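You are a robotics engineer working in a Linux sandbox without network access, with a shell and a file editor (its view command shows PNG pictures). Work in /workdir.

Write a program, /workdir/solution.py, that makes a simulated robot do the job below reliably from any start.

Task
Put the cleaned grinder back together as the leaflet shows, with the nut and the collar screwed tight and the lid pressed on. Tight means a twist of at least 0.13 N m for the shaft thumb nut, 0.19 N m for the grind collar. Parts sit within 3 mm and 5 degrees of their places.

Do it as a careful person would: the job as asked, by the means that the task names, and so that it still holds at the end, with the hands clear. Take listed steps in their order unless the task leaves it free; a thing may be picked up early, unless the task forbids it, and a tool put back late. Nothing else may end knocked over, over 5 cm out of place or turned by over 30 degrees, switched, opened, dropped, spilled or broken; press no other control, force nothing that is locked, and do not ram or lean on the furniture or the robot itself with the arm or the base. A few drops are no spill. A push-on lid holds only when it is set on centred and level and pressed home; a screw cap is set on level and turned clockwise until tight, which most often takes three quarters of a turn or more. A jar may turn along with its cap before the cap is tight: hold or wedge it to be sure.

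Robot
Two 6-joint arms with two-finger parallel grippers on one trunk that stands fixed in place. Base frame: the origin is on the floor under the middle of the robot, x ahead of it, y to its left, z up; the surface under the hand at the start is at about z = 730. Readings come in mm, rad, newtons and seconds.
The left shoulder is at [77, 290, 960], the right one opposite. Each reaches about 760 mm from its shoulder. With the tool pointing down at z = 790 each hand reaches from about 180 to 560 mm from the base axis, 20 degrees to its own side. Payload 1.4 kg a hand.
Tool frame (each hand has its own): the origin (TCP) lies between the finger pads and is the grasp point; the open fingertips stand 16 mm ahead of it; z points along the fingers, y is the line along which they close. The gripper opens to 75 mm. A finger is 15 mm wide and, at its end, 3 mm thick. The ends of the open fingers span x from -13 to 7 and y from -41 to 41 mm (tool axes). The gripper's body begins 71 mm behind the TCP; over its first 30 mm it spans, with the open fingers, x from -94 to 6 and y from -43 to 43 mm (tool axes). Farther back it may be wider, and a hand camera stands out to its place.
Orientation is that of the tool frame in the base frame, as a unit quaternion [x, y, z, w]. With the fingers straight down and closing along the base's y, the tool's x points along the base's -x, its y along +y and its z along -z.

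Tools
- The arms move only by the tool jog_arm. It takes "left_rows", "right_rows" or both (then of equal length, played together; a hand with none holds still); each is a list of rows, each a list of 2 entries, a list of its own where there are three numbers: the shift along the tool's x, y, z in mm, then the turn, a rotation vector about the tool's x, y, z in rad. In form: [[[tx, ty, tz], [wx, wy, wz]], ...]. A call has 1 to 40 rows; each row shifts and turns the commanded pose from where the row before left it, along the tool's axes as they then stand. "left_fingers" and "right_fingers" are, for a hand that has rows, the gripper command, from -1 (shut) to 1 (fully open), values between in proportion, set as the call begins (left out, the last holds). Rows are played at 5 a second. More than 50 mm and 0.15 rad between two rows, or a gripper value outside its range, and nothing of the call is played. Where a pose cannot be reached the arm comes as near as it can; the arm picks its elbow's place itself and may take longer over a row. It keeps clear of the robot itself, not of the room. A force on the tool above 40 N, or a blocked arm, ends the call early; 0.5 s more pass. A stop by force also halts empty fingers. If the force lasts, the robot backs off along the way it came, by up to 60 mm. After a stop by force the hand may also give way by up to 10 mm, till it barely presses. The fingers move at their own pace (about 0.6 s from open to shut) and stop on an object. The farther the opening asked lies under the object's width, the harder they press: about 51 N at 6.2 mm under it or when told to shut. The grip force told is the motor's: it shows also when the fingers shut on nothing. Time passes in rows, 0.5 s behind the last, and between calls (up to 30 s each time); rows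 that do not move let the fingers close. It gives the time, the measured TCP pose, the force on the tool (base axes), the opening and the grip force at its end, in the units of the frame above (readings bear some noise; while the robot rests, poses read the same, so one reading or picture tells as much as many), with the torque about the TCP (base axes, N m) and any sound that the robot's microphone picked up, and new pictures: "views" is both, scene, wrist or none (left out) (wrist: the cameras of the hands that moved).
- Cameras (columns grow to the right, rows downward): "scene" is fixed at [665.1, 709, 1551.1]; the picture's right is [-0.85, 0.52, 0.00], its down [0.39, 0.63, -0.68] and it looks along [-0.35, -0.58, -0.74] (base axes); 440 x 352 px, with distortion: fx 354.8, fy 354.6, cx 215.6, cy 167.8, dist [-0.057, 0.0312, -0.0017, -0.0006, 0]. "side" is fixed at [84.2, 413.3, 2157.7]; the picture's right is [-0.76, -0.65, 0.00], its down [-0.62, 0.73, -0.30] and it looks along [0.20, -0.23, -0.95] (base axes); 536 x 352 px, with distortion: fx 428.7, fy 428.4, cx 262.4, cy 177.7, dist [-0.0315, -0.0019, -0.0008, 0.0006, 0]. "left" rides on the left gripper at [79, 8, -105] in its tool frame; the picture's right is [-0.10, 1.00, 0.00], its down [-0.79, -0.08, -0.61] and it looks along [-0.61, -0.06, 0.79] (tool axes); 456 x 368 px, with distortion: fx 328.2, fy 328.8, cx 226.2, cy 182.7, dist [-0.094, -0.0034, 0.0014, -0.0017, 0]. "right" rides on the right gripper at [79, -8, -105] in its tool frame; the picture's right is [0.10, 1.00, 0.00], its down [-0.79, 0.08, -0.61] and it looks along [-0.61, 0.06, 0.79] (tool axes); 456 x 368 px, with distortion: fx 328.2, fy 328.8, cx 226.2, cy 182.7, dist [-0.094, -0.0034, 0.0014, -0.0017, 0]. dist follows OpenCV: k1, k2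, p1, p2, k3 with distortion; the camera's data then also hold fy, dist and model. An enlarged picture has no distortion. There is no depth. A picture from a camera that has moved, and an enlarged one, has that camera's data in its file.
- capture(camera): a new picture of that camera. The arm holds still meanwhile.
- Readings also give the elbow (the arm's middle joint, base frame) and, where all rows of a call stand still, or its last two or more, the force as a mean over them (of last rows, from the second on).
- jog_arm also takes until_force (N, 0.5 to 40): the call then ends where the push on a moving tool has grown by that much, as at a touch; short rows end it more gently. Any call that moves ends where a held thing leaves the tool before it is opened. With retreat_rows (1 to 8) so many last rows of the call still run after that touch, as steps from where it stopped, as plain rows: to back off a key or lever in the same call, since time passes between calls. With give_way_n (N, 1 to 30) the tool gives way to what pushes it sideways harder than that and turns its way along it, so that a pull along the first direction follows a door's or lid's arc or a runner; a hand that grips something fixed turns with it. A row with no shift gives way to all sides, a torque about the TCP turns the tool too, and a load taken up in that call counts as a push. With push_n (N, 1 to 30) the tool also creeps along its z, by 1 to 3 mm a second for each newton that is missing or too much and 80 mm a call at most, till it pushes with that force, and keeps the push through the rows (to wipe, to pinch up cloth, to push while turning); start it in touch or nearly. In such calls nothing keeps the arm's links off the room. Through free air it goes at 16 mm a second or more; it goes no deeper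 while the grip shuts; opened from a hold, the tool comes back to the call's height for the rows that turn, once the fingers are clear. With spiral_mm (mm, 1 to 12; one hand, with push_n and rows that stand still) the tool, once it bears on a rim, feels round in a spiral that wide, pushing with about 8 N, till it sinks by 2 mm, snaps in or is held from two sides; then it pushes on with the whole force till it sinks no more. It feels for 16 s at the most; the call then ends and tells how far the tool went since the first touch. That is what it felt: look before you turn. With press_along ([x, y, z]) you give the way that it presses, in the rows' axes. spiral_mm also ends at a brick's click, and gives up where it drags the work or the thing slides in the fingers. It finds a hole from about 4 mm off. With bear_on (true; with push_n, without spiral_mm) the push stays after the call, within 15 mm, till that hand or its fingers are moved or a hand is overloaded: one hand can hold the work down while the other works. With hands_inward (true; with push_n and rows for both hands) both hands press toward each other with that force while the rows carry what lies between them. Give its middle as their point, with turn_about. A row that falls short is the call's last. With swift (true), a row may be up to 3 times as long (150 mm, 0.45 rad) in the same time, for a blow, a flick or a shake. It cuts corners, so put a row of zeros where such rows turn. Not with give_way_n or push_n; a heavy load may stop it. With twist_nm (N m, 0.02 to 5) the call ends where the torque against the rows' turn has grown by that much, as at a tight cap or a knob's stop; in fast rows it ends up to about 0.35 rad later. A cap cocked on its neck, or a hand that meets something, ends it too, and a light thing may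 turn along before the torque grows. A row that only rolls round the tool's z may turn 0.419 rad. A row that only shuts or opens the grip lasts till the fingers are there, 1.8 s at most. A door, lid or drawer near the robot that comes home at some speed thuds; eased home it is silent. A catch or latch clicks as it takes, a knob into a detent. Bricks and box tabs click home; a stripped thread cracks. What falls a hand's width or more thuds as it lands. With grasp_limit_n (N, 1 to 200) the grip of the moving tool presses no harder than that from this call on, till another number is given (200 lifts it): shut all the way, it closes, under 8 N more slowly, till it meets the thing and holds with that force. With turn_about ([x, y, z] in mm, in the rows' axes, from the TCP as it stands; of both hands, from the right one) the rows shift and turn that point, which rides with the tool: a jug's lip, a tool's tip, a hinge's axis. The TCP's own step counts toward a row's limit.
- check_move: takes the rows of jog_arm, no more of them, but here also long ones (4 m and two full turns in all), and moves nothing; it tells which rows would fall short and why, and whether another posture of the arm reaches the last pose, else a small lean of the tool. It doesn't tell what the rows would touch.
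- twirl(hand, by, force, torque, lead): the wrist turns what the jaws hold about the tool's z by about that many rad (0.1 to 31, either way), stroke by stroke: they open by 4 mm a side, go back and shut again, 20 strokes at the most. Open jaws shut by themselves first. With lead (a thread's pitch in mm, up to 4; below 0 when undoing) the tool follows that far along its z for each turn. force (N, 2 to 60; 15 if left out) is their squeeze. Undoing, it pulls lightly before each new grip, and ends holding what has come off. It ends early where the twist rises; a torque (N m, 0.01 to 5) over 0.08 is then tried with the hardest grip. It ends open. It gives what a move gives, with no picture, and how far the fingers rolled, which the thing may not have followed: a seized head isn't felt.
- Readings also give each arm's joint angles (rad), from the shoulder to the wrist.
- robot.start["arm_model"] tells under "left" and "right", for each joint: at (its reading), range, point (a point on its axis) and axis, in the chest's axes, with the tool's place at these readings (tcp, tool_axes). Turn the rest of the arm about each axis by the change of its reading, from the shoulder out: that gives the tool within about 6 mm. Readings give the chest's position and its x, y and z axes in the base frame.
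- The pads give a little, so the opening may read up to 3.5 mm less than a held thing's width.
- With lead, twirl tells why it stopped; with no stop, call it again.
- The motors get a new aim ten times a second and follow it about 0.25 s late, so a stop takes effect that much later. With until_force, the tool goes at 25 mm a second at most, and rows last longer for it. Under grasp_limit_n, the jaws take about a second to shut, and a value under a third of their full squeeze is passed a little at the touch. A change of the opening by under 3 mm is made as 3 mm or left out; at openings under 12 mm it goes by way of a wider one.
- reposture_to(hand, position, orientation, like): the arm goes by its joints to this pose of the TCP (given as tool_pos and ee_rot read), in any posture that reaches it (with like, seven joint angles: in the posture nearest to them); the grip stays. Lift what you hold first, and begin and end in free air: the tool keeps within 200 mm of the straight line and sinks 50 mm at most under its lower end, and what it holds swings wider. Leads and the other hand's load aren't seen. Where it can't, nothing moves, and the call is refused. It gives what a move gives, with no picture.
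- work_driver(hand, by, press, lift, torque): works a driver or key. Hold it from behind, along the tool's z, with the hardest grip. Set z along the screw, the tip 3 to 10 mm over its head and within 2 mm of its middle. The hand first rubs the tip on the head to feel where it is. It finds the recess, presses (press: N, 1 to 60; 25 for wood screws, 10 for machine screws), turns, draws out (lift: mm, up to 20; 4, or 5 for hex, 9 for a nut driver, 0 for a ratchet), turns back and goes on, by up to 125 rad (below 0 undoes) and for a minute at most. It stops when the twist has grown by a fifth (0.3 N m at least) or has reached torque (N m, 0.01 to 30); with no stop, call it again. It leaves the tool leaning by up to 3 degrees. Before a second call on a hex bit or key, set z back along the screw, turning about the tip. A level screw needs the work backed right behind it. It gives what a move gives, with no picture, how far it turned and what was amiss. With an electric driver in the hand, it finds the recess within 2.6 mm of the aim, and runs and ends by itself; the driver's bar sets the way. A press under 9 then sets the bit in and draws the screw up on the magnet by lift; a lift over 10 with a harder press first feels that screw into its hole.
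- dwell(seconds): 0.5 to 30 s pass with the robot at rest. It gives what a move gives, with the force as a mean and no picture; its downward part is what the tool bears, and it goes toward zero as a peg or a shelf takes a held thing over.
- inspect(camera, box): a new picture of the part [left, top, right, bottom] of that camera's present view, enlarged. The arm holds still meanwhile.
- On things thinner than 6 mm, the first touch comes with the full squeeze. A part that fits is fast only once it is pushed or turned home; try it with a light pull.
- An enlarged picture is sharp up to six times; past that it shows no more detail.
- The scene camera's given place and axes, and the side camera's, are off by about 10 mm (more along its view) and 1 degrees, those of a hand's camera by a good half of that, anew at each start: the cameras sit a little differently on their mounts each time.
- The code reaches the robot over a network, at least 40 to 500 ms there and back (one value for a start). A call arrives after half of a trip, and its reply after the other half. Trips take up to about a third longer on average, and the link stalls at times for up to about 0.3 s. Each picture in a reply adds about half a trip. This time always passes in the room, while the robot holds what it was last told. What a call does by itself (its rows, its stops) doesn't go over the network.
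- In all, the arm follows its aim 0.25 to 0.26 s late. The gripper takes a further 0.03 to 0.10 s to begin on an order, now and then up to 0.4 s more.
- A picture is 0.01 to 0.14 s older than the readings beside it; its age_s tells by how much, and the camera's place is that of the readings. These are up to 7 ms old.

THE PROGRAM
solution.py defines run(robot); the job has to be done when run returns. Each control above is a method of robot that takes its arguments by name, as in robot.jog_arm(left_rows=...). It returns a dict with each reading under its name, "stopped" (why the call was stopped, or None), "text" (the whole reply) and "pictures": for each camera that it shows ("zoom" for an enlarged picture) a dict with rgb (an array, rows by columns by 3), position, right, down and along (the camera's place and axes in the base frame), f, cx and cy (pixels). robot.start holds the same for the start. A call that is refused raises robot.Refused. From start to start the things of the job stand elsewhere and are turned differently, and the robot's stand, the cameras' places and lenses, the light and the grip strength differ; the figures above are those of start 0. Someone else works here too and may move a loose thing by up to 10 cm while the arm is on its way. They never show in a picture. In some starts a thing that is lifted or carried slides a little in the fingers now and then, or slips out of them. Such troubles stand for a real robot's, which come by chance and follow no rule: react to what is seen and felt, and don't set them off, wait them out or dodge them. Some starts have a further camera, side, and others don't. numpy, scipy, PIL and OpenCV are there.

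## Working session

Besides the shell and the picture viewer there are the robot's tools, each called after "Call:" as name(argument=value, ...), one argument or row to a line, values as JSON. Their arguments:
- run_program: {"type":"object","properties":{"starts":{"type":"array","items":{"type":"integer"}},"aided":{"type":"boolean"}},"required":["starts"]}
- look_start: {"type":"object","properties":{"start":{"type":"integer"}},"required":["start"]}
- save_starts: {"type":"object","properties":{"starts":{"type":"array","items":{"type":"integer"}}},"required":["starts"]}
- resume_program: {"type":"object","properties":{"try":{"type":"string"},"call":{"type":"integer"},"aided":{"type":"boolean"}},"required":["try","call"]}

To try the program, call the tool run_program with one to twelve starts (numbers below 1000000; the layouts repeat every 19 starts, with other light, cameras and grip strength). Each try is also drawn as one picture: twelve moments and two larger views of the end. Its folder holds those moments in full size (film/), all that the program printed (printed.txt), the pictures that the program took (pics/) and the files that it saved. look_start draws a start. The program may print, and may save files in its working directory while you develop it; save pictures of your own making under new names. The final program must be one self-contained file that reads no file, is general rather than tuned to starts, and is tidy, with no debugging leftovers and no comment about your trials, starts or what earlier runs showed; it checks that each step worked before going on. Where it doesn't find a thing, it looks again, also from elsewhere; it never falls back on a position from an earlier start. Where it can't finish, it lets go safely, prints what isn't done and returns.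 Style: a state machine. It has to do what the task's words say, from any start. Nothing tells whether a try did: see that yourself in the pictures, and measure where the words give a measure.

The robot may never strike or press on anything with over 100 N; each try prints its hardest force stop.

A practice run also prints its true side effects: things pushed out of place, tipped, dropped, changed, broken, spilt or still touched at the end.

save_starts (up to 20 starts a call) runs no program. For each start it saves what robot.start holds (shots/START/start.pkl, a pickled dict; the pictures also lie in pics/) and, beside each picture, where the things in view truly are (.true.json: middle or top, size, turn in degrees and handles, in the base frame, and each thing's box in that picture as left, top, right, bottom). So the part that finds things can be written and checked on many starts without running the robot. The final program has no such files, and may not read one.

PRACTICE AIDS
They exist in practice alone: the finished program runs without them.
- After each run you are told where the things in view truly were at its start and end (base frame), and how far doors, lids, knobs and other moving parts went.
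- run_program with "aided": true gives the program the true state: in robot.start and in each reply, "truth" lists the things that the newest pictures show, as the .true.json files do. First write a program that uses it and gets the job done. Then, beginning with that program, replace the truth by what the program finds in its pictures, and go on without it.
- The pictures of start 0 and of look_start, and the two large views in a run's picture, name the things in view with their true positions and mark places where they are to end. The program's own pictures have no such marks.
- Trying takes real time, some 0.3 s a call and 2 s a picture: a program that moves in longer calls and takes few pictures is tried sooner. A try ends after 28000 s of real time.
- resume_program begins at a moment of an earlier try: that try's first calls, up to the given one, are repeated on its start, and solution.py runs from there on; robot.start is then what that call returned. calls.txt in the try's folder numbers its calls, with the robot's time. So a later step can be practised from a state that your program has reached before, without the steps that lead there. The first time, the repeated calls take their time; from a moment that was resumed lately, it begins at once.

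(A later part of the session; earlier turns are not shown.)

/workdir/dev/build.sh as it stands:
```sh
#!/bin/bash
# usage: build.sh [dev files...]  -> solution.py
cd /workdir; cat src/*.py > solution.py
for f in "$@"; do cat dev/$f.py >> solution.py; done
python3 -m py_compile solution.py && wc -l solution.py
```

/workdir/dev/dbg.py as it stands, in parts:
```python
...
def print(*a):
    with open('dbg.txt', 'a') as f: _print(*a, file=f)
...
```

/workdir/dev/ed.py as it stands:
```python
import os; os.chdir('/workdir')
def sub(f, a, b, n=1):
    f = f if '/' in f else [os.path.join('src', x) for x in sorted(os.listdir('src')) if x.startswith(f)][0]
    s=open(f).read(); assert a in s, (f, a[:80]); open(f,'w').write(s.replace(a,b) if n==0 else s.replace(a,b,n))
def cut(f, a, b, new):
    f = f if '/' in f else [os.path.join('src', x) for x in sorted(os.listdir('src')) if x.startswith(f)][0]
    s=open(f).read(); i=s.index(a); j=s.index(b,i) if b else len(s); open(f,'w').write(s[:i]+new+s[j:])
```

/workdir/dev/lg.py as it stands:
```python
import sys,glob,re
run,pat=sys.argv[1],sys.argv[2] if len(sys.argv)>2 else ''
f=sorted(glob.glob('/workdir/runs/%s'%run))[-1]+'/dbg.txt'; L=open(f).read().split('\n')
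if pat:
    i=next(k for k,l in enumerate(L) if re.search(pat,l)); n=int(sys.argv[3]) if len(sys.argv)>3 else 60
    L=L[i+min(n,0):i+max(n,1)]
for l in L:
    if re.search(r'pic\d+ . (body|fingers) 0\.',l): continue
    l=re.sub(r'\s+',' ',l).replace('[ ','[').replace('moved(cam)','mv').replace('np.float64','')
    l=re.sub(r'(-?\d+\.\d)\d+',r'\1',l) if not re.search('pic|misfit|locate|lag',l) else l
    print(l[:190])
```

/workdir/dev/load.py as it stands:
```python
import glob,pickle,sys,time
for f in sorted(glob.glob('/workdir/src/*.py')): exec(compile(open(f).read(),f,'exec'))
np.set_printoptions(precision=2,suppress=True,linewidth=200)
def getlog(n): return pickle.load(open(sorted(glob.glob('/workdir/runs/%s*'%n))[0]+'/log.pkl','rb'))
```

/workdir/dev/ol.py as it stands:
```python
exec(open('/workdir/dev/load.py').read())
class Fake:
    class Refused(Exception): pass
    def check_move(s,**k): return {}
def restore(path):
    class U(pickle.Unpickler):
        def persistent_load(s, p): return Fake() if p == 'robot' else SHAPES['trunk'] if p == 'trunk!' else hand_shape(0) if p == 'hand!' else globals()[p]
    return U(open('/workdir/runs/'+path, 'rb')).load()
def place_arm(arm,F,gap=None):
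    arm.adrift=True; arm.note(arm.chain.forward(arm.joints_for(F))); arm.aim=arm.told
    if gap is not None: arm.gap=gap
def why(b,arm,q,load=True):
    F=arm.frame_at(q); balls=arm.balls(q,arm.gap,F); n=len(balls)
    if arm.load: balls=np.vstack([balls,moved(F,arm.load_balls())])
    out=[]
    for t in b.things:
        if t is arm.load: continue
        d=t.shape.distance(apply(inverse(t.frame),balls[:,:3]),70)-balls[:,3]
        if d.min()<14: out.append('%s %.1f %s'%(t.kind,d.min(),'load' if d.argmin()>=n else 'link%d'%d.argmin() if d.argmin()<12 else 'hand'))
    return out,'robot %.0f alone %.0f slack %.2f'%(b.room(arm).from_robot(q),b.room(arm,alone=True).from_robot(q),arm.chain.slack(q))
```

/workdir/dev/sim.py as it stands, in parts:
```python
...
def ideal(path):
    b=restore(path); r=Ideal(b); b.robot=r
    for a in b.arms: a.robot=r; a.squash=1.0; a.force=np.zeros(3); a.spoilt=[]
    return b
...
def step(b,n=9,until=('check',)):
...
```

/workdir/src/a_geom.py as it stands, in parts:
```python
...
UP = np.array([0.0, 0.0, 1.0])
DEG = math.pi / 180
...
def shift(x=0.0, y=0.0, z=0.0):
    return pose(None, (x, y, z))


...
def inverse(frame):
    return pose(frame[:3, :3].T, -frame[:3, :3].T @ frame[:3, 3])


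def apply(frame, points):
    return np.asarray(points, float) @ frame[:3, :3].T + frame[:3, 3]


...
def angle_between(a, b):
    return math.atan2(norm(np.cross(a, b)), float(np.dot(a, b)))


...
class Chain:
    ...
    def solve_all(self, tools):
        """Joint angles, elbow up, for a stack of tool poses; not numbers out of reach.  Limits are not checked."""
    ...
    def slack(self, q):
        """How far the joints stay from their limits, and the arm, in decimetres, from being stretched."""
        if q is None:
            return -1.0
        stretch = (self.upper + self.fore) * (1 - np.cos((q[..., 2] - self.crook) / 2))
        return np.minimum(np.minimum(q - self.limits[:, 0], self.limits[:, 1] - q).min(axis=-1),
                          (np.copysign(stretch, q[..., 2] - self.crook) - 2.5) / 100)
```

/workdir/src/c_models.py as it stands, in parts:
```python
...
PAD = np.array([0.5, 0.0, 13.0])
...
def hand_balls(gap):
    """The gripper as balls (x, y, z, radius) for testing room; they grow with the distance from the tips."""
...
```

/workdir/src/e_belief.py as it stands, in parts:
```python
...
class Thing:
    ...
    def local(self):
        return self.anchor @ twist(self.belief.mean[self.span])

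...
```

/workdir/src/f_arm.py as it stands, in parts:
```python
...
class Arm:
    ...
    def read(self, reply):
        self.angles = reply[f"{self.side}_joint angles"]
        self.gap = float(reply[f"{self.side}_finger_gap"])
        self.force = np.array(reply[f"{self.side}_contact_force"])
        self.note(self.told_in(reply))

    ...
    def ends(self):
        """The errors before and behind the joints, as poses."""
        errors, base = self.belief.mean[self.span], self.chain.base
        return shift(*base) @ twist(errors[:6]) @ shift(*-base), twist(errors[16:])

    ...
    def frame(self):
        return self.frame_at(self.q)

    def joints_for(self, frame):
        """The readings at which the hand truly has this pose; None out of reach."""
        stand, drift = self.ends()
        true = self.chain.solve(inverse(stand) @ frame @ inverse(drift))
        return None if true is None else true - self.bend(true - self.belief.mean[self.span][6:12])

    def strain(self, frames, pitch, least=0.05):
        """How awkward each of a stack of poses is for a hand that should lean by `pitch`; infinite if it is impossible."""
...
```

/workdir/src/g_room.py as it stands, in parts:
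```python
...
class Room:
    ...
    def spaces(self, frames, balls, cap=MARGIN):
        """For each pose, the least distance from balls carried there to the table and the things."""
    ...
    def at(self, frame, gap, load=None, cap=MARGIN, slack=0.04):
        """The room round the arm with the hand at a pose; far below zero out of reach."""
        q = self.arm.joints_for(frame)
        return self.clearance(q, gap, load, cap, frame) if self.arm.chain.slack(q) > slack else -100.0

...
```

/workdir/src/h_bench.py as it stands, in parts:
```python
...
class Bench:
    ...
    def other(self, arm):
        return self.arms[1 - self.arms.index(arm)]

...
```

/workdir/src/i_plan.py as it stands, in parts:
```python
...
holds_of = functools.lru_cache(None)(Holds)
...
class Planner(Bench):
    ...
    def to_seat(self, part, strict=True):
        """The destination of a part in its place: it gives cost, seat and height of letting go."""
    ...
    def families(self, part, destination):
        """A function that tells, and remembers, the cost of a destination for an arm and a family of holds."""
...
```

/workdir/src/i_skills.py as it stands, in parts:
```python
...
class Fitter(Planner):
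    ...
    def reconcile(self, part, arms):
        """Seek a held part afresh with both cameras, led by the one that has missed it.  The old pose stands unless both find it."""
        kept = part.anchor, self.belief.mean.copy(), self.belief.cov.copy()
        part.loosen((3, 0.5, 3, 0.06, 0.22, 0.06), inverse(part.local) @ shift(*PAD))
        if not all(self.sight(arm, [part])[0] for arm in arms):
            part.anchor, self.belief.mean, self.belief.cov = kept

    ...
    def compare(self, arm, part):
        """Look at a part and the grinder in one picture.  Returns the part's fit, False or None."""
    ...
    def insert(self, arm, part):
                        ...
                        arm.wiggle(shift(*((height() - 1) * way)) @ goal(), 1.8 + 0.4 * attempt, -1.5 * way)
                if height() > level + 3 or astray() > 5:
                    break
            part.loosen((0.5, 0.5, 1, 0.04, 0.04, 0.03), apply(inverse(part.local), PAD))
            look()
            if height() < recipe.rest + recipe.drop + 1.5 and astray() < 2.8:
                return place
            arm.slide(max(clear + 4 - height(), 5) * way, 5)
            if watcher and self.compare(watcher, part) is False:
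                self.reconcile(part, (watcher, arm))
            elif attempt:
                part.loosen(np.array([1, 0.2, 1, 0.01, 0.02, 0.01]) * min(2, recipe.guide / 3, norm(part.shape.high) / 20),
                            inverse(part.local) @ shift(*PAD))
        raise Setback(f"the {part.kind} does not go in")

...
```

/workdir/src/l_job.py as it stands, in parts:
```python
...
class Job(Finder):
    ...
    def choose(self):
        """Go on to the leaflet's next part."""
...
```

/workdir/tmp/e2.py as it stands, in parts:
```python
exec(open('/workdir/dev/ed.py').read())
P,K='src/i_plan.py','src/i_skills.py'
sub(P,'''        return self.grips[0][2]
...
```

```bash
cd /workdir && cat src/h_bench.py
```

```text
# ---------------------------------------------------------------- the bench: looking and travelling

class Bench:
    """Both arms, the things on the table, and what the hand cameras tell about them.

    While things are missing, the arms stay above them: `unknown` is how far they may rise over the board.
    """

    SHARPEST = 6.5
    SQUASH = 0.74

    def __init__(self, robot):
        self.robot, self.belief = robot, Belief()
        self.arms = [Arm(robot, side, self.belief) for side in ("left", "right")]
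        self.things, self.unknown = [], 0
        for arm in self.arms:
            self.calibrate(arm, robot.start["pictures"][arm.side])

    def other(self, arm):
        return self.arms[1 - self.arms.index(arm)]

    def add(self, kind, frame, spread):
        self.things.append(Thing(self.belief, kind, frame, spread))
        return self.things[-1]

    def room(self, arm, skip=(), also=(), alone=False):
        other = self.other(arm)
        placed = [(thing.shape, thing.frame) for thing in self.things if thing is not arm.load and thing not in skip]
        if self.unknown:
            placed.append((SHAPES["unseen"], shift(z=BOARD + self.unknown)))
        return Room(arm, placed + list(also), None if alone else other.balls(other.q))

    def go(self, arm, frame, gap=None):
        """Bring the hand to a pose through free air.  Tells whether there was a way."""
        arm.regain()
        goal, room = arm.joints_for(frame), self.room(arm)
        if arm.chain.slack(goal) < 0:
            raise Setback(f"the {arm.side} arm cannot reach there")
        for path in itertools.islice(room.routes(goal, max(gap or 0, arm.gap), arm.load_balls()), 0, 24, 3):
            path = arm.paced(path)
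            if min(room.from_robot(q) for q in path) > 32 or not arm.objection(path):
                arm.bias = arm.sway = np.zeros(3)
                arm.follow(path, gap)
                return True
        return False

    def park(self, arm):
        return gap_between(arm.frame, arm.home)[0] > 30 and self.go(arm, arm.home)

    def travel(self, arm, frame, gap=None):
        """Bring the hand to a pose; the other arm makes way if it has to."""
        goal, arm.errand = arm.joints_for(frame), frame
        if goal is not None and self.room(arm).from_robot(goal) < min(30, self.room(arm, alone=True).from_robot(goal)):
            self.park(self.other(arm))
        if not (self.go(arm, frame, gap) or self.park(self.other(arm)) and self.go(arm, frame, gap)):
            raise Setback(f"no clear way for the {arm.side} arm")

    def leave(self, arm, way, length):
        """Move a hand out from among things: in a direction, or drawn back as well where room or reach are short."""
        room, balls, choices = self.room(arm), hand_balls(round(arm.gap)), []
        for k, back in enumerate((0, 0.7, 2, 10)):
            offset = length * unit(way - back * arm.frame[:3, 2])
            frames = [shift(*(share * offset)) @ arm.frame for share in np.linspace(0, 1, 12)]
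            if arm.chain.slack(arm.joints_for(frames[-1])) > 0:
                spaces = room.spaces(frames, balls, 0.1)
                choices.append((max(spaces[0] - spaces.min() - 1, 0), k, offset))
        if choices:
            arm.slide(min(choices)[2])

    # Pictures

    def snap(self, arm, points=None, spare=0.0):
        """A picture from a hand, enlarged so that it just holds these points with some millimetres to spare."""
        lens = arm.lens
        size, middle = np.array(lens["rgb"].shape[1::-1]), np.array([lens["cx"], lens["cy"]])
        box = np.r_[0, 0, size]
        if points is not None:
            local = apply(inverse(arm.camera.frame), points)
            depth = max(float(np.median(local[:, 2])), 50.0)
            flat = np.clip(local[:, :2] / np.maximum(local[:, 2:], 20), -0.8, 0.8)
            uv = middle + lens["f"] * flat * (1 + lens["dist"][0] * (flat ** 2).sum(axis=1, keepdims=True))
            low, high = uv.min(axis=0) - spare * lens["f"] / depth, uv.max(axis=0) + spare * lens["f"] / depth
            low, high = np.clip(low, 0, size), np.clip(high, 0, size)
            half = size / 2 * min(1, max(((high - low) / size).max(), lens["f"] / depth / self.SHARPEST, 1 / 6))
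            centre = np.clip((low + high) / 2, half, size - half)
            box = np.r_[centre - half, centre + half]
        picture = self.robot.inspect(camera=arm.side, box=np.round(box).astype(int).tolist())["pictures"]["zoom"]
        arm.note(camera_frame(picture) @ inverse(arm.camera.anchor))
        return View(picture, arm.camera.frame)

    def panorama(self, arm):
        """All that a hand's camera sees, twice as sharp: four enlarged pictures put together."""
        lens = arm.lens
        size = np.array(lens["rgb"].shape[1::-1])
        whole = dict(f=2 * lens["f"], cx=2 * lens["cx"], cy=2 * lens["cy"], rgb=np.zeros((*2 * size[::-1], 3), np.uint8))
        for corner in itertools.product((0, 0.48), repeat=2):
            box = np.r_[size * corner, size * np.add(corner, 0.52)]
            tile = self.robot.inspect(camera=arm.side, box=np.round(box).astype(int).tolist())["pictures"]["zoom"]
            scale = whole["f"] / tile["f"]
            warp = np.array([(scale, 0, whole["cx"] - scale * tile["cx"]), (0, scale, whole["cy"] - scale * tile["cy"])])
            layer = cv2.warpAffine(np.maximum(tile["rgb"], 1), warp, tuple(2 * size), None, cv2.INTER_CUBIC,
                                   cv2.BORDER_REPLICATE)
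            inside = cv2.warpAffine(np.ones(size[::-1], np.uint8), warp, tuple(2 * size), None, cv2.INTER_NEAREST) > 0
            shared = inside & (whole["rgb"][..., 1] > 40)
            gain = np.median(whole["rgb"][shared] / np.maximum(layer[shared], 1), axis=0) if shared.sum() > 500 else 1
            whole["rgb"][inside] = np.clip(layer[inside] * gain, 0, 255)
        arm.note(camera_frame(tile) @ inverse(arm.camera.anchor))
        return View({**tile, **whole}, arm.camera.frame)

    def covers(self, but=None, hands=None):
        """What may hide a thing, as (shape, pose, margin)."""
        things = [(thing.shape, thing.frame, 0.3) for thing in self.things if thing is not but and thing.kind != "board"]
        hands = [(hand_shape(round(arm.gap)), arm.frame, 0.8) for arm in (self.arms if hands is None else hands)]
        return things + hands + [STAND]

    def looks(self, thing):
        """The shape that a thing shows: a grip draws the rubber bellows in toward the pads."""
        if thing.kind != "bellows" or thing.holder not in self.arms:
            return thing.shape
        return Squashed(thing.shape, inverse(thing.local) @ shift(*PAD), self.SQUASH)

    def fit(self, view, camera, thing, shape=None, covers=None, sketch=None):
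        """Find a thing near where it is expected and take that in; a sketch of its outline may lead the way.

        Returns the fit; False if it is not found, None if it does not show from there.
        A spring's outline is trusted less, as each coil looks like the next, and so is the size of what is squashed.
        """
        view.frame, coiled = camera.frame, thing.kind == "spring"
        covers = self.covers(thing) if covers is None else covers
        shape, frame = shape or self.looks(thing), thing.frame
        points = view.edges(shape, frame, covers)[0]
        if len(points) < 12:
            return None
        centre, size = points.mean(axis=0), 2 * norm(points.std(axis=0))
        ray = centre - apply(inverse(frame), view.eye)
        noise = variance([0.1] * 3 + [0.001 + 0.25 / size] * 3, centre)
        scaling = 0.003 if thing.kind in ("body", "fingers") else 0.03 if isinstance(shape, Squashed) else 0.004 + 0.2 / size
        noise[:3, :3] += np.outer(ray, ray) * scaling ** 2
        frame, cov = thing.apparent(ray), self.belief.doubt(thing, camera, ray) + noise
        there = adjoint(shift(*-centre))[:3]
        there, along = there @ cov @ there.T, unit(ray)
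        across = np.eye(3) - np.outer(along, along)
        reach, depth = 3 * math.sqrt(np.linalg.eigvalsh(across @ there @ across)[-1]), math.sqrt(along @ there @ along)
        depths = (0, -1.3 * depth, 1.3 * depth) if depth * size * view.scale(frame[:3, 3]) ** 2 > 4 * view.f else (0,)
        guesses = [frame @ shift(*(along * d)) @ turn for d in depths
                   for turn in variants(shape, cov, centre * (0, 0, 1) if shape.period < TURN else centre)]
        starts, stiffness = [frame], np.linalg.inv(cov)
        if sketch:
            starts += [refine(sketch, shape, frame, stiffness, frame, covers, (first, 14, 8, 4, 2.5)).frame for first in (20, 45)]
        elif reach * view.scale(apply(frame, centre)) > 4 or len(guesses) > 1:
            guesses = [guesses[i] for i in RANDOM.permutation(len(guesses))[:150]]
            starts += search(view, shape, guesses, reach, covers, keep=3 + len(guesses) // 15)
        fits = [refine(view, shape, start, stiffness, frame, covers) for start in starts]
        misses = [untwist(inverse(frame) @ fit.frame) for fit in fits]
        merits = [fit.score - (0.012 if coiled else 0.004) * miss @ stiffness @ miss for fit, miss in zip(fits, misses)]
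        best = fits[int(np.argmax(merits))]
        if max(merits) < max(0.38 if coiled else 0.45, 0.16 + 2 / math.sqrt(best.count + 1)):
            return False
        self.belief.observe(thing, camera, ray, inverse(view.frame) @ best.frame, best.info, noise * (9 if coiled else 1))
        return best

    def calibrate(self, arm, picture):
        """Learn where the camera sits from the fingers that it sees."""
        return self.fit(View(picture), arm.camera, arm.fingers, hand_shape(round(arm.gap, 1)), ())

    def sight(self, arm, things, points=None, spare=6.0):
        """Look at things, and tell for each whether it was found."""
        if points is None:
            points = np.vstack([apply(thing.frame, thing.shape.points) for thing in things])
        spread = max(math.sqrt(np.diag(self.belief.doubt(thing, arm.camera))[:3].max()) for thing in things)
        view = self.snap(arm, points, spare + 2.5 * spread)
        return [self.fit(view, arm.camera, thing) for thing in things]

    def showing(self, points, eye, but=None, hands=()):
        """The share of these points that no thing and none of these hands hides from a place."""
        return 1 - hidden_by(self.covers(but, hands), points, eye).mean()

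    def in_sight(self, arm, thing):
        """Whether enough of a thing should show to a hand's camera."""
        points = apply(thing.frame, probes(thing.shape)[::3, :3])
        local = apply(inverse(arm.camera.frame), points)
        inside = (np.abs(local[:, :2]) < local[:, 2:] * (0.66, 0.53)).all(axis=1)
        return inside.mean() > 0.5 and inside.mean() * self.showing(points[inside], arm.camera.frame[:3, 3], thing, self.arms) > 0.35

    def viewpoint(self, arm, point, distances, merit, pitches=(15, 0, 30, 42, -15), apart=24):
        """The best clear pose with the camera on a point, a little below the fingertips; merit(eye) is 0 to 1."""
        room, radial = self.room(arm), heading(point - arm.chain.base)
        choices = sorted((0.12 * i + 0.04 * k + 0.1 * abs(yaw), distance, pitch, radial + yaw)
                         for i, distance in enumerate(distances) for k, pitch in enumerate(pitches)
                         for yaw in np.arange(-90, 91, 15) * DEG)
        best, most = None, -0.3
        for cost, distance, pitch, yaw in choices:
            if 1 - cost <= most:
                break
            frame = hand_down(point, yaw, pitch * DEG) @ shift(*-apply(arm.camera.local, distance * unit((0, -0.2, 1))))
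            if room.at(frame, arm.gap, arm.load_balls(), 25) >= 24 and room.from_robot(arm.joints_for(frame)) > apart:
                worth = merit(apply(frame, arm.camera.local[:3, 3]))
                if worth > 0.2 and worth - cost > most:
                    best, most = frame, worth - cost
        return best

    def face(self, arm, thing):
        """Bring a hand's camera where a thing shows well, from another side than now.  Tells whether it got there."""
        points, side = apply(thing.frame, probes(thing.shape)[::4, :3]), arm.camera.frame[:3, 3] - thing.middle
        frame = self.viewpoint(arm, thing.middle, (190, 250, 330), lambda eye: min(1, 1.5 * self.showing(points, eye, thing))
                               * min(1, 0.5 + 1.5 * angle_between(eye - thing.middle, side)))
        if frame is None:
            return False
        try:
            self.travel(arm, frame, 75)
        except Setback:
            return False
        return True
```

```bash
cd /workdir && export OMP_NUM_THREADS=1 OPENBLAS_NUM_THREADS=1 && cat > tmp/q1.py <<'E'
exec(open('/workdir/dev/ol.py').read())
b=restore('050_start28/sb_03.pkl'); arm=b.arms[1]
print(arm.frame[:3,3], arm.frame[:3,2], arm.q, arm.force, arm.gap, arm.angles)
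print(why(b,arm,arm.q))
print('errand',arm.errand[:3,3], arm.joints_for(arm.errand), 'other', b.arms[0].frame[:3,3])
print(arm.chain.__dict__.keys())
print([ (k,v) for k,v in arm.chain.__dict__.items() if k in ('low','high','limits','ranges')])
print(apply(arm.frame@arm.load.local,(0,0,20)))
for t in b.things: print(t.kind, t.middle)
E
python tmp/q1.py; grep -n "class Chain" -A75 src/a_geom.py
```

```text
[ 447.89  -89.93 1034.52] [ 0.57  0.33 -0.76] [0.52 0.14 1.58 0.63 1.58 0.01] [0.6 0.1 1.4] 4.6 [0.515, 0.138, 0.0, 1.58, 0.632, 1.574, 0.005]
([], 'robot 67 alone 71 slack 0.90')
errand [ 443.79  -91.28 1023.2 ] [0.52 0.13 1.63 0.6  1.58 0.01] other [ 317.44   41.54 1062.21]
dict_keys(['points', 'axes', 'tool', 'limits', 'base', 'wrist', 'upper', 'fore', 'crook', 'stub'])
[('limits', array([[-2.58,  3.02],
       [-1.54,  2.06],
       [ 0.03,  3.05],
       [-1.54,  1.54],
       [ 0.03,  3.11],
       [-2.06,  2.06]]))]
[ 466.4  -107.41 1011.67]
board [ 445.06 -107.56  738.98]
dock [360.98 107.21 754.07]
leaflet [798.03  37.43 864.  ]
body [ 422.22 -106.62  827.19]
carrier [ 466.05 -106.2   888.38]
hopper [ 460.55 -105.95  937.29]
guard [ 460.61 -105.9   924.33]
collar [ 460.74 -106.53  905.28]
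chute [ 389.58 -106.33  848.35]
sweeper [ 460.72 -106.29  876.38]
cone [ 460.93 -106.11  890.62]
nut [ 460.9  -106.5   909.24]
spacer [ 461.03 -106.59  901.37]
spring [442.55 -76.   877.18]
spring [ 443.36 -136.63  877.2 ]
spring [ 492.51 -108.16  877.03]
lid [ 563.4  -394.67  749.49]
ring [ 460.9  -106.14  894.16]
cup [ 370.12 -106.3   792.33]
bellows [ 466.41 -107.4  1010.67]
109:class Chain:
110-    """Forward and inverse kinematics of one arm, from the model that the robot tells."""
111-
112-    JOINTS = [0, 1, 3, 4, 5, 6]
113-    REST = np.array([0, 0, math.pi / 2, 0, math.pi / 2, 0])
114-
115-    def __init__(self, model, chest):
116-        points = np.array(model["point"], float)[self.JOINTS] + chest
117-        axes = unit(np.array(model["axis"], float)[self.JOINTS])
118-        tool = pose(np.array(model["tool_axes"]).T, np.array(model["tcp"]) + chest)
119-        self.points, self.axes, self.tool = points, axes, tool
120-        points, axes, tool = self.links(2 * self.REST - np.array(model["at"])[self.JOINTS])
121-        self.points, self.axes = points, np.round(axes)
122-        self.points[:, 1] = points[0, 1]
123-        self.tool = pose(np.round(tool[:3, :3]), (tool[0, 3], points[0, 1], tool[2, 3]))
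124-        self.limits = np.array(model["range"])[self.JOINTS]
125-        self.base = self.points[0]
126-        wrist = np.array([points[4, 0], self.base[1], points[5, 2]])
127-        self.wrist = apply(inverse(self.tool), wrist)
128-        self.upper = norm(self.points[2] - self.points[1])
129-        fore = self.points[3] - self.points[2]
130-        self.fore, self.crook = norm(fore), math.atan2(fore[2], fore[0])
131-        self.stub = wrist[0] - self.points[3, 0]
132-
133-    def links(self, q):
134-        """Points and axes of the joints, and the tool's pose."""
135-        frame = np.eye(4)
136-        points, axes = np.zeros((6, 3)), np.zeros((6, 3))
137-        for i in range(6):
138-            points[i], axes[i] = apply(frame, self.points[i]), frame[:3, :3] @ self.axes[i]
139-            turn = rotation(self.axes[i] * (q[i] - self.REST[i]))
140-            frame = frame @ pose(turn, self.points[i] - turn @ self.points[i])
141-        return points, axes, frame @ self.tool
142-
143-    def forward(self, q):
144-        return self.links(q)[2]
145-
146-    def solve_all(self, tools):
147-        """Joint angles, elbow up, for a stack of tool poses; not numbers out of reach.  Limits are not checked."""
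148-        x, y, z = (tools[:, :3, :3] @ self.wrist + tools[:, :3, 3] - self.base).T
149-        azimuth = np.arctan2(y, x)
150-        (back_out, along_out), (back_side, along_side) = (
151-            (a[:, None] * tools[:, 0, :3:2] + b[:, None] * tools[:, 1, :3:2]).T
152-            for a, b in ((np.cos(azimuth), np.sin(azimuth)), (-np.sin(azimuth), np.cos(azimuth))))
153-        dip = np.arctan2(-tools[:, 2, 2], along_out)
154-        reach = np.hypot(x, y) - (self.points[1, 0] - self.base[0]) - self.stub * np.cos(dip)
155-        rise = z + self.base[2] - self.points[1, 2] + self.stub * np.sin(dip)
156-        cosine = (reach ** 2 + rise ** 2 - self.upper ** 2 - self.fore ** 2) / (2 * self.upper * self.fore)
157-        bend = np.arccos(np.where(np.abs(cosine) <= 1, cosine, np.nan))
158-        shoulder = np.arctan2(reach, rise) - np.arctan2(self.fore * np.sin(bend), self.upper + self.fore * np.cos(bend))
159-        elbow, swerve = bend + self.crook, np.arcsin(np.clip(along_side, -1, 1))
160-        roll = np.arctan2(back_side / np.cos(swerve), -back_out * np.sin(dip) - tools[:, 2, 0] * np.cos(dip))
161-        return np.stack([azimuth * self.axes[0, 2], shoulder, elbow, dip - shoulder - elbow + math.pi / 2,
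162-                         math.pi / 2 + swerve * self.axes[4, 2], roll * self.axes[5, 0]], -1)
163-
164-    def solve(self, tool):
165-        """Joint angles for one tool pose; None out of reach."""
166-        q = self.solve_all(tool[None])[0]
167-        return None if np.isnan(q[1]) else q
168-
169-    def slack(self, q):
170-        """How far the joints stay from their limits, and the arm, in decimetres, from being stretched."""
171-        if q is None:
172-            return -1.0
173-        stretch = (self.upper + self.fore) * (1 - np.cos((q[..., 2] - self.crook) / 2))
174-        return np.minimum(np.minimum(q - self.limits[:, 0], self.limits[:, 1] - q).min(axis=-1),
175-                          (np.copysign(stretch, q[..., 2] - self.crook) - 2.5) / 100)
```

```bash
cd /workdir && grep -l "was blocked" runs/0[345]*/dbg.txt 2>/dev/null; python dev/lg.py 050_start39 '^! cup: the cup' -45 | cut -c1-200
```

```text
runs/042_start17/dbg.txt
runs/042_start6/dbg.txt
runs/048_start17/dbg.txt
runs/049_start10/dbg.txt
runs/049_start23/dbg.txt
runs/049_start43/dbg.txt
runs/049_start8/dbg.txt
runs/050_start28/dbg.txt
 locate hopper 0.59 shown 3.5 at [515. -435. 758.] 0.6s
 locate guard 0.63 shown 3.6 at [330. -365. 740.] 0.6s
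 locate collar 0.64 shown 5.3 at [500. -230. 762.5] 1.0s
 locate bellows 0.64 shown 2.8 at [670. -265. 749.] 0.6s
 locate cup 0.45 shown 4.7 at [455. 55. 792.] 2.7s
 locate lid 0.65 shown 1.8 at [595. -405. 749.] 0.4s
 locate ring 0.30 shown 3.3 at [480. 20. 751.] 1.8s
 locate chute 0.29 shown 2.4 at [665. 20. 745.] 22.3s
 locate sweeper 0.71 shown 5.3 at [420. 220. 746.] 0.7s
 locate cone 0.63 shown 3.4 at [370. 390. 738.6] 0.8s
 locate nut 0.73 shown 5.3 at [540. 380. 735.92] 0.4s
 locate spacer 0.68 shown 5.8 at [480. 320. 741.9] 1.2s
 locate spring 0.61 shown 3.1 at [555. 25. 747.] 1.0s
 locate spring 0.56 shown 5.4 at [550. 175. 747.] 1.1s
 locate spring 0.40 shown 5.4 at [520. 155. 747.] 1.1s
 peer [595. -405. 749.] right [c69 t104 r314]
 locate cup 0.45 shown 4.7 at [455. 55. 792.] 2.4s
 locate lid 0.62 shown 4.7 at [595. -410. 749.] 0.7s
 locate ring 0.63 shown 4.4 at [635. 210. 751.] 1.2s
 locate chute 0.31 shown 2.3 at [655. 30. 755.] 24.4s
 locate spring 0.40 shown 5.4 at [520. 155. 747.] 0.7s
 peer [455. 55. 792.] left [c74 t140 r404]
 locate cup 0.45 shown 4.7 at [455. 55. 792.] 2.0s
 locate chute 0.40 shown 4.3 at [675. -10. 745.] 21.4s
 locate spring 0.40 shown 5.4 at [520. 155. 747.] 1.2s
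 peer [675. -10. 745.] right [c80 t176 r472]
 locate chute 0.34 shown 4.8 at [675. 20. 745.] 26.4s
 locate spring 0.40 shown 5.4 at [520. 155. 747.] 1.0s
 peer [520. 155. 747.] left [c85 t210 r525]
 locate chute 0.49 shown 6.1 at [665. 20. 745.] 8.2s
 locate spring 0.55 shown 6.1 at [520. 150. 747.] 1.0s
== choose None [c85 t210 r540]
CHECKPOINT 0 call 85
== fetch cup [c85 t210 r540]
 plan_grasp 0.1s ('right', 1.0, 53.0, 67.0, 'pitch 15/15', 'pad [0. -0. 48.]')
 pic3 r cup 0.68/527 mv [0.5 -1. -0.1] err [-0.6 0.7 0.3] tilt 0.1/0
 plan_grasp 0.0s ('right', 1.0, 53.0, 67.0, 'pitch 15/15', 'pad [0. -0. 48.]')
 grip ((67.0),) -> 67.2 read-aim [-0.6 0.3 1.2]
 settle miss [0.8 -0.3 -1.2] bias [0. 0. 0.]
 grip ((58.0),) -> 58.2 read-aim [0.5 0.9 1.1]
 settle miss [-0.7 -0.7 -1.1] bias [0. 0. 0.]
 grip (0, 25) -> 53.1 read-aim [0.4 0.4 -0.1]
== seat cup [c94 t234 r553]
 pic4 r cup 0.74/407 mv [-0.3 -0.2 0.7] err [3.2 3.4 -0.2] tilt 0.8/0
! cup: the cup cannot be seated as it is held [c96 t239 r559]
```

```bash
cd /workdir && python dev/lg.py 050_start45 '^! spring: the spring does' -125 | grep -v "^ grip\|pic.* body " | cut -c1-160
```

```text
 pic99 l spring 0.72/68 mv [0. 0. 0.2] err [0.8 0.5 0.5] tilt 0.2/1
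 pic100 r spring 0.70/33 mv [0.6 0.4 -0.5] err [0.3 0.8 1. ] tilt 0.3/1
 glide miss [-0.5 -1.2 0.1] bias [-0.4 -1.0 0.1]
 pic101 r spring 0.79/35 mv [0.2 0.9 0.2] err [-1.8 0.3 1.3] tilt 0.1/1
 pic102 l spring 0.74/54 mv [0. -0.1 0.1] err [-0.9 1. 0.6] tilt 0.2/1
 glide miss [1.3 0.6 -0.6] bias [0.2 -0.7 -0.2 ]
 glide miss [0. 0.3 1.2] bias [0.2 -0.5 0.3]
 offset [-0.2 -0.3 10.9 ] tilt 0.3
 advance miss [-0.0 0.1 -2.0]
 offset [-0.1 -0.1 7.7 ] tilt 0.3
 wiggle miss [1.6 -0.2 -0.0]
 offset [-1.5 0.7 6.7] tilt 0.1
 advance miss [1.4 -0.2 -1.9]
 offset [-1.3 0.6 6.5] tilt 0.2
 wiggle miss [1.9 -0.9 -0.6 ]
 offset [-1.8 1.5 6.0] tilt 0.4
 pic103 r spring 0.79/20 mv [-0.9 3.2 0.1] err [-0.5 0.6 3.5] tilt 0.8/6
 pic104 l spring 0.49/48 mv [-0.3 -0.1 -0.1] err [-0.2 1. 3.5] tilt 1.3/6
 offset [-0.1 1.5 9.1] tilt 1.3
 pic105 r spring 0.82/27 mv [0. 0.2 0. ] err [-0.9 1. 5.1] tilt 1.3/6
 glide miss [-0.8 -0.6 -1.0] bias [-0.4 -1.0 -0.5]
 pic106 r spring 0.69/30 mv [-0.1 -0.1 -0. ] err [-1.7 -0.8 4.5] tilt 0.1/5
 pic107 l spring FAIL mv [0. 0. 0.] err [0.1 1. 4.1] tilt 0.2/5
 glide miss [0.1 1.2 -0.3] bias [-0.3 -0.4 -0.6]
 glide miss [0.3 0.5 0.8] bias [-0.2 -0.2 -0.3]
 offset [-0.5 -0.4 11.3] tilt 0.3
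 advance miss [-0.9 -0.7 -5.1]
 offset [1.2 0.5 10.8] tilt 0.2
 wiggle miss [0.4 -1.0 -0.3]
 offset [-0.2 1.4 10.2] tilt 0.8
 wiggle miss [1.2 -0.5 -0.8]
 offset [-1.4 0.9 10.0] tilt 0.8
 pic108 r spring 0.79/22 mv [-0.3 -0. 0.1] err [-0.9 1. 4.4] tilt 0.4/5
 pic109 l spring 0.48/44 mv [-0. -0.3 0.1] err [-0.2 1.9 4.1] tilt 0.8/5
 offset [-0.2 1.4 9.7 ] tilt 0.8
 pic110 r spring 0.68/27 mv [-0.3 -0. 0.1] err [-0.9 1.3 3.6] tilt 0.7/5
 glide miss [-0.1 -1.3 -1.9] bias [-0.3 -1.3 -1.8]
 pic111 r spring 0.79/27 mv [-0. -0.2 0. ] err [-1.4 0. 5.3] tilt 0.5/4
 pic112 l spring FAIL mv [0. 0. 0.] err [0.1 1.1 4.9] tilt 0.7/4
 glide miss [0.4 0.6 1.3] bias [-0.1 -0.9 -1.2]
 pic113 r spring 0.76/23 mv [-0.1 -0.3 -0. ] err [-1. 0.9 5. ] tilt 0.2/3
 pic114 l spring 0.57/44 mv [-0.1 -0.3 -0. ] err [-0.5 1.7 4.5] tilt 0.6/3
 offset [0.0 0.1 10.1] tilt 0.6
 advance miss [0.9 0.9 -4.4]
 offset [-0.9 -0.6 10.1] tilt 0.6
 wiggle miss [0.4 -0.8 -0.2]
 offset [-0.4 1.2 9.4 ] tilt 1.0
 wiggle miss [0.8 -0.6 -1.4]
 offset [-0.9 1.1 9.8] tilt 0.9
 pic115 r spring 0.76/24 mv [-0.3 0.1 -0. ] err [-0.4 1.2 5.3] tilt 0.6/3
 pic116 l spring FAIL mv [0. 0. 0.] err [0. 1.8 5.3] tilt 0.6/3
 offset [-0.3 1.3 9.9] tilt 0.6
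 pic117 r spring 0.77/29 mv [0. -0.2 -0. ] err [-1.7 0.2 5.8] tilt 1.0/3
 glide miss [-0.8 0.0 -1.6 ] bias [-0.7 -0.9 -2.5 ]
 pic118 r spring 0.81/33 mv [-0.2 -0. 0.1] err [-1.4 0.4 5.1] tilt 0.8/3
 pic119 l spring 0.53/56 mv [-0.2 -0.1 -0.2] err [-0.4 1.5 4.7] tilt 2.0/3
 glide miss [1.5 0.2 1.9 ] bias [0.0 -0.7 -1.5]
 pic120 r spring 0.74/23 mv [0. 0.2 0. ] err [-2. 0.5 4.8] tilt 0.1/1
 pic121 l spring FAIL mv [0. 0. 0.] err [-1. 1.3 4.6] tilt 0.2/1
 offset [-0.3 0.8 10.2] tilt 0.2
 advance miss [1.0 -0.2 -4.4]
 offset [-0.9 0.4 10.1] tilt 0.2
 wiggle miss [0.3 -0.1 -1.5]
 offset [-0.5 0.6 10.7] tilt 1.1
 wiggle miss [1.0 0.4 -1.1]
 offset [-1.3 0.0 10.8] tilt 0.9
 pic122 r spring 0.82/40 mv [-0.4 -0.7 -0.1] err [-0.7 -0.1 4.5] tilt 1.3/1
 pic123 l spring 0.52/46 mv [0.1 0. 0. ] err [-0.4 0.6 4.2] tilt 0.9/1
 offset [-1.0 0.1 9.8] tilt 0.9
 pic124 r spring 0.75/40 mv [0.1 0.1 -0. ] err [-1.9 0.3 5.2] tilt 0.6/1
 glide miss [-0.8 0.0 -1.1] bias [-0.6 -0.7 -2.4]
 pic125 r spring 0.79/41 mv [0. -0.7 0.1] err [-1.6 0.5 4. ] tilt 0.6/1
 pic126 l spring 0.48/47 mv [-0. -0.1 0. ] err [-0.4 1.5 3.4] tilt 0.4/1
 glide miss [2.3 0.7 2.5] bias [0.5 -0.4 -1.2]
 pic127 r spring 0.80/39 mv [-0.2 0.1 0.1] err [-1.5 -0.1 4.1] tilt 0.3/2
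 pic128 l spring FAIL mv [0. 0. 0.] err [-0.5 0.8 3.9] tilt 0.3/2
 glide miss [0.1 0.0 0.6 ] bias [0.5 -0.3 -0.9]
 pic129 r spring 0.80/43 mv [0.1 -0.1 -0. ] err [-1.5 -0.3 3.9] tilt 0.1/1
 pic130 l spring 0.63/42 mv [0. -0.1 0.1] err [-0.7 0.7 3.4] tilt 0.3/1
 offset [0.7 0.8 11.0] tilt 0.2
 advance miss [0.4 1.0 -3.8]
 offset [-0.7 -0.8 9.5] tilt 0.2
 wiggle miss [0.4 -0.1 -0.3]
 offset [-0.6 0.5 8.8] tilt 0.8
 wiggle miss [0.9 0.4 -1.6]
 offset [-1.3 0.0 9.5] tilt 0.9
 pic131 r spring 0.77/42 mv [-0.2 -0.2 -0.1] err [-1.5 0.2 3.7] tilt 1.0/1
 pic132 l spring FAIL mv [0. 0. 0.] err [-0.8 0.8 3.4] tilt 0.9/1
 offset [-0.6 0.2 9.0] tilt 0.9
 pic133 r spring 0.73/35 mv [0.1 -0.1 0. ] err [-0.6 0.6 4.1] tilt 1.0/1
! spring: the spring does not go in [c665 t1106 r2064]
```

```bash
cd /workdir && export OMP_NUM_THREADS=1 OPENBLAS_NUM_THREADS=1 && python dev/lg.py 050_start39 '== seat cup' 1; grep -n -A6 "== seat cup" runs/050_start39/dbg.txt | cut -c1-200; cat > tmp/q2.py <<'E'
exec(open('/workdir/dev/ol.py').read())
b=restore('050_start39/sb_01.pkl'); arm=b.arms[1]; part=b.part
print(arm.frame[:3,3], arm.frame[:3,2], arm.q, arm.gap, why(b,arm,arm.q))
for t in b.things: print(t.kind, t.middle, angle_between(t.frame[:3,2],UP)/DEG)
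seats=b.seats(part); local=inverse(part.local)
print('in hand',local[:3,2], apply(local,PAD))
top=shift(z=3+5+22)
costs=arm.strain(b.body.frame@seats@top@local, 15*DEG, 0.025)
print(costs)
room=b.room(arm,[part],alone=True)
for s,c in zip(seats,costs):
    if c<np.inf:
        F=b.body.frame@s@local
        print(round(c,2), room.spaces(F,hand_balls(59),4), room.at(F,59,cap=4,slack=0.02), room.at(b.body.frame@s@top@local,59,cap=4,slack=0.02), why(b,arm,arm.joints_for(F)))
E
python tmp/q2.py; grep -h "was blocked" runs/049*/dbg.txt runs/048*/dbg.txt | cut -c1-150 | head -20
```

```text
== seat cup [c94 t234 r553]
49:== seat cup [c94 t234 r553]
50-   pic4 r body 0.68/490 moved(cam) [-1.1  1.6  0.9] err [ 2.4  2.9 -0.5] tilt 0.2/0
51-   pic4 r cup 0.74/407 moved(cam) [-0.3 -0.2  0.7] err [ 3.2  3.4 -0.2] tilt 0.8/0
52-! cup: the cup cannot be seated as it is held [c96 t239 r559]
53-  File "solution.py", line 2894, in seat
54-    seat = self.insert(arm, part)
55-  File "solution.py", line 2102, in insert
[554.77 -80.7  851.72] [ 0.23  0.11 -0.97] [ 0.43  1.1   0.64  1.07  1.57 -0.01] 53.1 (['body 6.1 load'], 'robot 71 alone 71 slack 0.08')
board [497.3 -54.5 739. ] 0.011025772729405242
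dock [412.31 159.92 754.04] 0.011025772729405242
leaflet [894.96 105.83 864.  ] 0.0
body [508.36 -77.11 826.69] 0.19198606785334887
carrier [590.55 120.49 751.38] 0.22016437970353514
hopper [ 496.68 -426.51  758.75] 0.7827880391436517
guard [ 327.27 -363.22  755.68] 20.611915488225513
collar [ 499.64 -230.67  762.44] 0.04289999931783025
bellows [ 639.09 -252.9   760.45] 1.163937879236564
sweeper [425.21 218.96 746.04] 0.02634721105389581
cone [376.53 396.23 738.6 ] 0.3383953768224939
nut [535.7  377.48 735.71] 1.8216845231424756
spacer [475.42 320.55 750.83] 2.7871228538542137
spring [549.32  29.64 747.  ] 0.04616449295003343
spring [554.35 173.34 746.91] 0.05341815757702483
lid [ 589.5  -405.98  749.77] 0.10336218558063448
ring [627.94 208.57 750.75] 0.3138141252173741
cup [557.21 -79.61 819.81] 0.8125869173744391
chute [649.64  15.95 756.35] 22.85254454031343
spring [518.47 151.29 747.01] 0.15047477009265087
in hand [ 0.18  0.17 -0.97] [ 0.3   0.34 48.21]
[inf inf inf inf inf inf inf inf inf inf inf inf inf inf inf inf inf inf inf inf inf inf inf inf]
   [1389 jog_arm] stops so far: 1 | stopped in row 7 (right hand): the arm was blocked (hand on something outside); the commanded pose is now the meas
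   [1294 jog_arm] stops so far: 1 | stopped in row 7 (right hand): the arm was blocked (hand on something outside); the commanded pose is now the meas
   [1295 jog_arm] stops so far: 2 | stopped in row 11 (right hand): the arm was blocked (hand on something outside); the commanded pose is now the mea
   [898 jog_arm] stops so far: 1 | stopped in row 7 (left hand): the arm was blocked (hand on something outside); the commanded pose is now the measur
   [1339 jog_arm] stops so far: 1 | stopped in row 7 (right hand): the arm was blocked (hand on something outside); the commanded pose is now the meas
   [1340 jog_arm] stops so far: 2 | stopped in row 11 (right hand): the arm was blocked (hand on something outside); the commanded pose is now the mea
   [1254 jog_arm] stops so far: 1 | stopped in row 7 (right hand): the arm was blocked (hand on something outside); the commanded pose is now the meas
```

```bash
cd /workdir && export OMP_NUM_THREADS=1 OPENBLAS_NUM_THREADS=1 && cat >> tmp/q2.py <<'E'
print(arm.chain.crook, arm.chain.upper+arm.chain.fore, b.belief.mean[arm.span])
for s in seats:
    out=[]
    for z in (0,30):
        F=b.body.frame@s@shift(z=z)@local
        stand,drift=arm.ends(); q=arm.chain.solve_all(inverse(stand)@F[None]@inverse(drift))-b.belief.mean[arm.span][6:12]
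        out+= [round(float(arm.chain.slack(q)[0]),3), round(float(arm.chain.slack(arm.joints_for(F))),3)]
    if not np.isnan(out[2]): print(out, F[:3,3])
E
python tmp/q2.py | tail -8
```

```text
[inf inf inf inf inf inf inf inf inf inf inf inf inf inf inf inf inf inf inf inf inf inf inf inf]
0.2402833280103962 516.232344527169 [17.6  -2.06  2.03 -0.   -0.01 -0.   -0.    0.01  0.    0.06 -0.02 -0.    0.    0.    0.01  0.02  0.8   0.41  0.25 -0.   -0.   -0.  ]
[0.078, 0.077, 0.007, 0.006] [557.71 -82.8  854.33]
[0.058, 0.057, -0.013, -0.014] [558.13 -83.21 854.32]
[0.048, 0.047, -0.023, -0.023] [557.4  -80.59 854.33]
[0.072, 0.071, 0.001, 0.0] [557.25 -81.15 854.33]
[0.086, 0.084, 0.014, 0.013] [557.25 -81.74 854.33]
[0.087, 0.086, 0.016, 0.015] [557.41 -82.3  854.33]
```

```bash
cd /workdir && export OMP_NUM_THREADS=1 OPENBLAS_NUM_THREADS=1 && cat > tmp/q3.py <<'E'
exec(open('/workdir/dev/ol.py').read())
import time
b=restore('050_start39/sb_01.pkl'); arm=b.arms[1]; part=b.part
holds=holds_of('cup')
for strict in (True,False):
    on=b.families(part,b.to_seat(part,strict))
    for a in b.arms:
        fam=sorted(set(holds.families.tolist()))
        r=[(round(on(a,i)+holds.costs[i],2), holds.widths[i], round(holds.grips[i][2,3]), round(angle_between(holds.locals[i][:3,2],-UP)/DEG)) for i in fam if on(a,i)<np.inf]
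        print(strict,a.side,len(r),[tuple(map(float,x)) for x in sorted(r)[:8]])
E
python tmp/q3.py; cat dev/sim.py | head -60
```

```text
True left 1 [(2.42, 4.2, 53.0, 40.0)]
True right 29 [(1.13, 4.2, 53.0, 20.0), (1.23, 4.2, 53.0, 25.0), (1.48, 4.2, 53.0, 30.0), (1.61, 4.2, 53.0, 35.0), (1.64, 4.2, 53.0, 15.0), (1.89, 4.2, 53.0, 40.0), (2.51, 53.0, 48.0, 35.0), (2.77, 4.2, 53.0, 25.0)]
False left 4 [(2.42, 4.2, 53.0, 40.0), (7.7, 53.0, 52.0, 70.0), (7.77, 53.0, 48.0, 70.0), (8.4, 53.0, 52.0, 65.0)]
False right 53 [(1.12, 53.0, 48.0, 15.0), (1.13, 4.2, 53.0, 20.0), (1.23, 4.2, 53.0, 25.0), (1.28, 53.0, 52.0, 15.0), (1.48, 4.2, 53.0, 30.0), (1.61, 4.2, 53.0, 35.0), (1.64, 4.2, 53.0, 15.0), (1.89, 4.2, 53.0, 40.0)]
# ideal kinematic robot with no pictures, for exercising code paths
exec(open('/workdir/dev/ol.py').read())
import traceback
class Ideal(Fake):
    def __init__(s,b): s.b=b; s.n=0; s.width=None
    def reply(s,arm,T,gap):
        q=arm.chain.solve(T); ang=np.zeros(7); ang[Chain.JOINTS]=q if q is not None else arm.q
        return {'stopped':None,'text':'',arm.side+'_ee_rot':Rotation.from_matrix(T[:3,:3]).as_quat(),arm.side+'_tool_pos':T[:3,3],arm.side+'_joint angles':ang.tolist(),arm.side+'_finger_gap':gap,arm.side+'_contact_force':[0,0,getattr(s,'fz',0)]}
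    def jog_arm(s,**k):
        s.n+=1; arm=s.b.arms['right_rows' in k]; T=arm.aim
        for a,w in k[arm.side+'_rows']: T=T@twist(np.r_[a,w])
        gap=arm.gap
        if arm.side+'_fingers' in k:
            gap=37.5*(1+k[arm.side+'_fingers'])
            if gap<0.1 and 'grasp_limit_n' in k and s.width: gap=s.width
        return s.reply(arm,T,gap)
    def reposture_to(s,hand,position,orientation,like):
        arm=s.b.arms[hand=='right']; return s.reply(arm,pose(Rotation.from_quat(orientation).as_matrix(),position),arm.gap)
def ideal(path):
    b=restore(path); r=Ideal(b); b.robot=r
    for a in b.arms: a.robot=r; a.squash=1.0; a.force=np.zeros(3); a.spoilt=[]
    return b
Bench.sight=lambda s,arm,things,*a,**k:[True]*len(things)
_co=Fitter.close_on
def co(s,part,grasp,plan):
    def p(arms):
        g=plan(arms)
        if g: s.robot.width=g.width-1
        return g
    g=_co(s,part,grasp,p); print('   grasp',g.arm.side,'cost %.1f width %.1f'%(g.cost,g.width),'pad',apply(g.local,PAD),'pitch %.0f'%(angle_between((part.frame@g.local)[:3,2],-UP)/DEG)); return g
Fitter.close_on=co
def step(b,n=9,until=('check',)):
    st=b.decide; print({k:v[0] for k,v in b.stages(b.part).items()})
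    for i in range(n*2):
        t=time.process_time(); name=st.__name__
        if name in until: break
        try: st=st()
        except Exception as e: print('EXC',name,e); print(''.join(traceback.format_tb(e.__traceback__)[-3:])); return
        if name!='decide': print(name,'%.1fs'%(time.process_time()-t),'direct',b.direct,'at',b.part.middle,'up',b.part.frame[2,:3],'calls',b.robot.n,flush=True)
```

```bash
cd /workdir && export OMP_NUM_THREADS=1 OPENBLAS_NUM_THREADS=1 && python - <<'E'
exec(open('/workdir/dev/ed.py').read())
sub('src/i_skills.py','''            if watcher and self.compare(watcher, part) is False:
                self.reconcile(part, (watcher, arm))
            elif attempt:
''','''            doubter = watcher and next((camera for camera in (watcher, arm) if self.compare(camera, part) is False), None)
            if doubter:
                self.reconcile(part, (doubter, self.other(doubter)))
            elif attempt:
''')
E
cat dev/load.py; cat > tmp/q4.py <<'E'
exec(open('/workdir/dev/sim.py').read())
for p in ('050_start40/cp_01.pkl','050_start36/cp_01.pkl','050_start25/cp_05.pkl'):
    b=ideal(p); b.choose(); print(p,b.part.kind); step(b)
E
dev/build.sh dbg e_common e_job x && timeout 550 python tmp/q4.py 2>&1 | cut -c1-200 | tail -50
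```

```text
import glob,pickle,sys,time
for f in sorted(glob.glob('/workdir/src/*.py')): exec(compile(open(f).read(),f,'exec'))
np.set_printoptions(precision=2,suppress=True,linewidth=200)
def getlog(n): return pickle.load(open(sorted(glob.glob('/workdir/runs/%s*'%n))[0]+'/log.pkl','rb'))
3194 solution.py
050_start40/cp_01.pkl chute
{(0.39, 0, 0.92): 0.0, (1, 0, 0): 0.0, (0, 1, 0): 30.0, (0, -1, 0): 0.0, (0, 0, -1): 15.0}
   grasp left cost 9.3 width 22.0 pad [0. 0. 6.] pitch 3
fetch 37.8s direct False at [257.17 110.81 774.63] up [-0.06 -1.   -0.  ] calls 7
lay_aside 8.4s direct False at [357.25 119.96 751.08] up [ 0. -1.  0.] calls 13
   grasp left cost 5.8 width 22.0 pad [0. 0. 6.] pitch 40
fetch 0.2s direct True at [359.03 118.98 783.3 ] up [ 0.   -1.   -0.01] calls 20
seat 0.2s direct True at [301.79  -9.28 842.81] up [-0.13  0.    0.99] calls 29
050_start36/cp_01.pkl chute
{(0.39, 0, 0.92): 0.0, (1, 0, 0): 0.0, (0, 1, 0): 30.0, (0, -1, 0): 30.0, (0, 0, -1): 15.0}
   grasp left cost 5.9 width 22.0 pad [0. 0. 6.] pitch 15
fetch 29.4s direct False at [217.61  64.41 787.42] up [ 1.   -0.   -0.01] calls 7
lay_aside 8.3s direct False at [300.14  23.09 765.34] up [1. 0. 0.] calls 14
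   grasp left cost 3.2 width 21.5 pad [-14.   0.  33.] pitch 35
fetch 0.3s direct True at [300.7   22.9  797.23] up [1. 0. 0.] calls 21
seat 0.5s direct True at [462.07 -18.82 851.54] up [-0.    0.12  0.99] calls 31
050_start25/cp_05.pkl nut
{(0.0, 0, 1.0): 0.0, (1.0, 0, 6.123233995736766e-17): 0.0, (-1.0, 0, 6.123233995736766e-17): 0.0}
   grasp left cost 2.9 width 18.0 pad [ 0. -0.  8.] pitch 15
fetch 11.6s direct False at [284.68 398.66 767.6 ] up [0.01 0.   1.  ] calls 7
lay_aside 0.5s direct False at [420.43 -54.57 745.94] up [0. 0. 1.] calls 14
   grasp right cost 1.8 width 18.0 pad [0. 0. 8.] pitch 30
fetch 0.4s direct True at [422.01 -53.5  778.61] up [-0.    0.01  1.  ] calls 22
seat 0.3s direct True at [ 569.88 -160.58  908.37] up [ 0.03 -0.06  1.  ] calls 31
```

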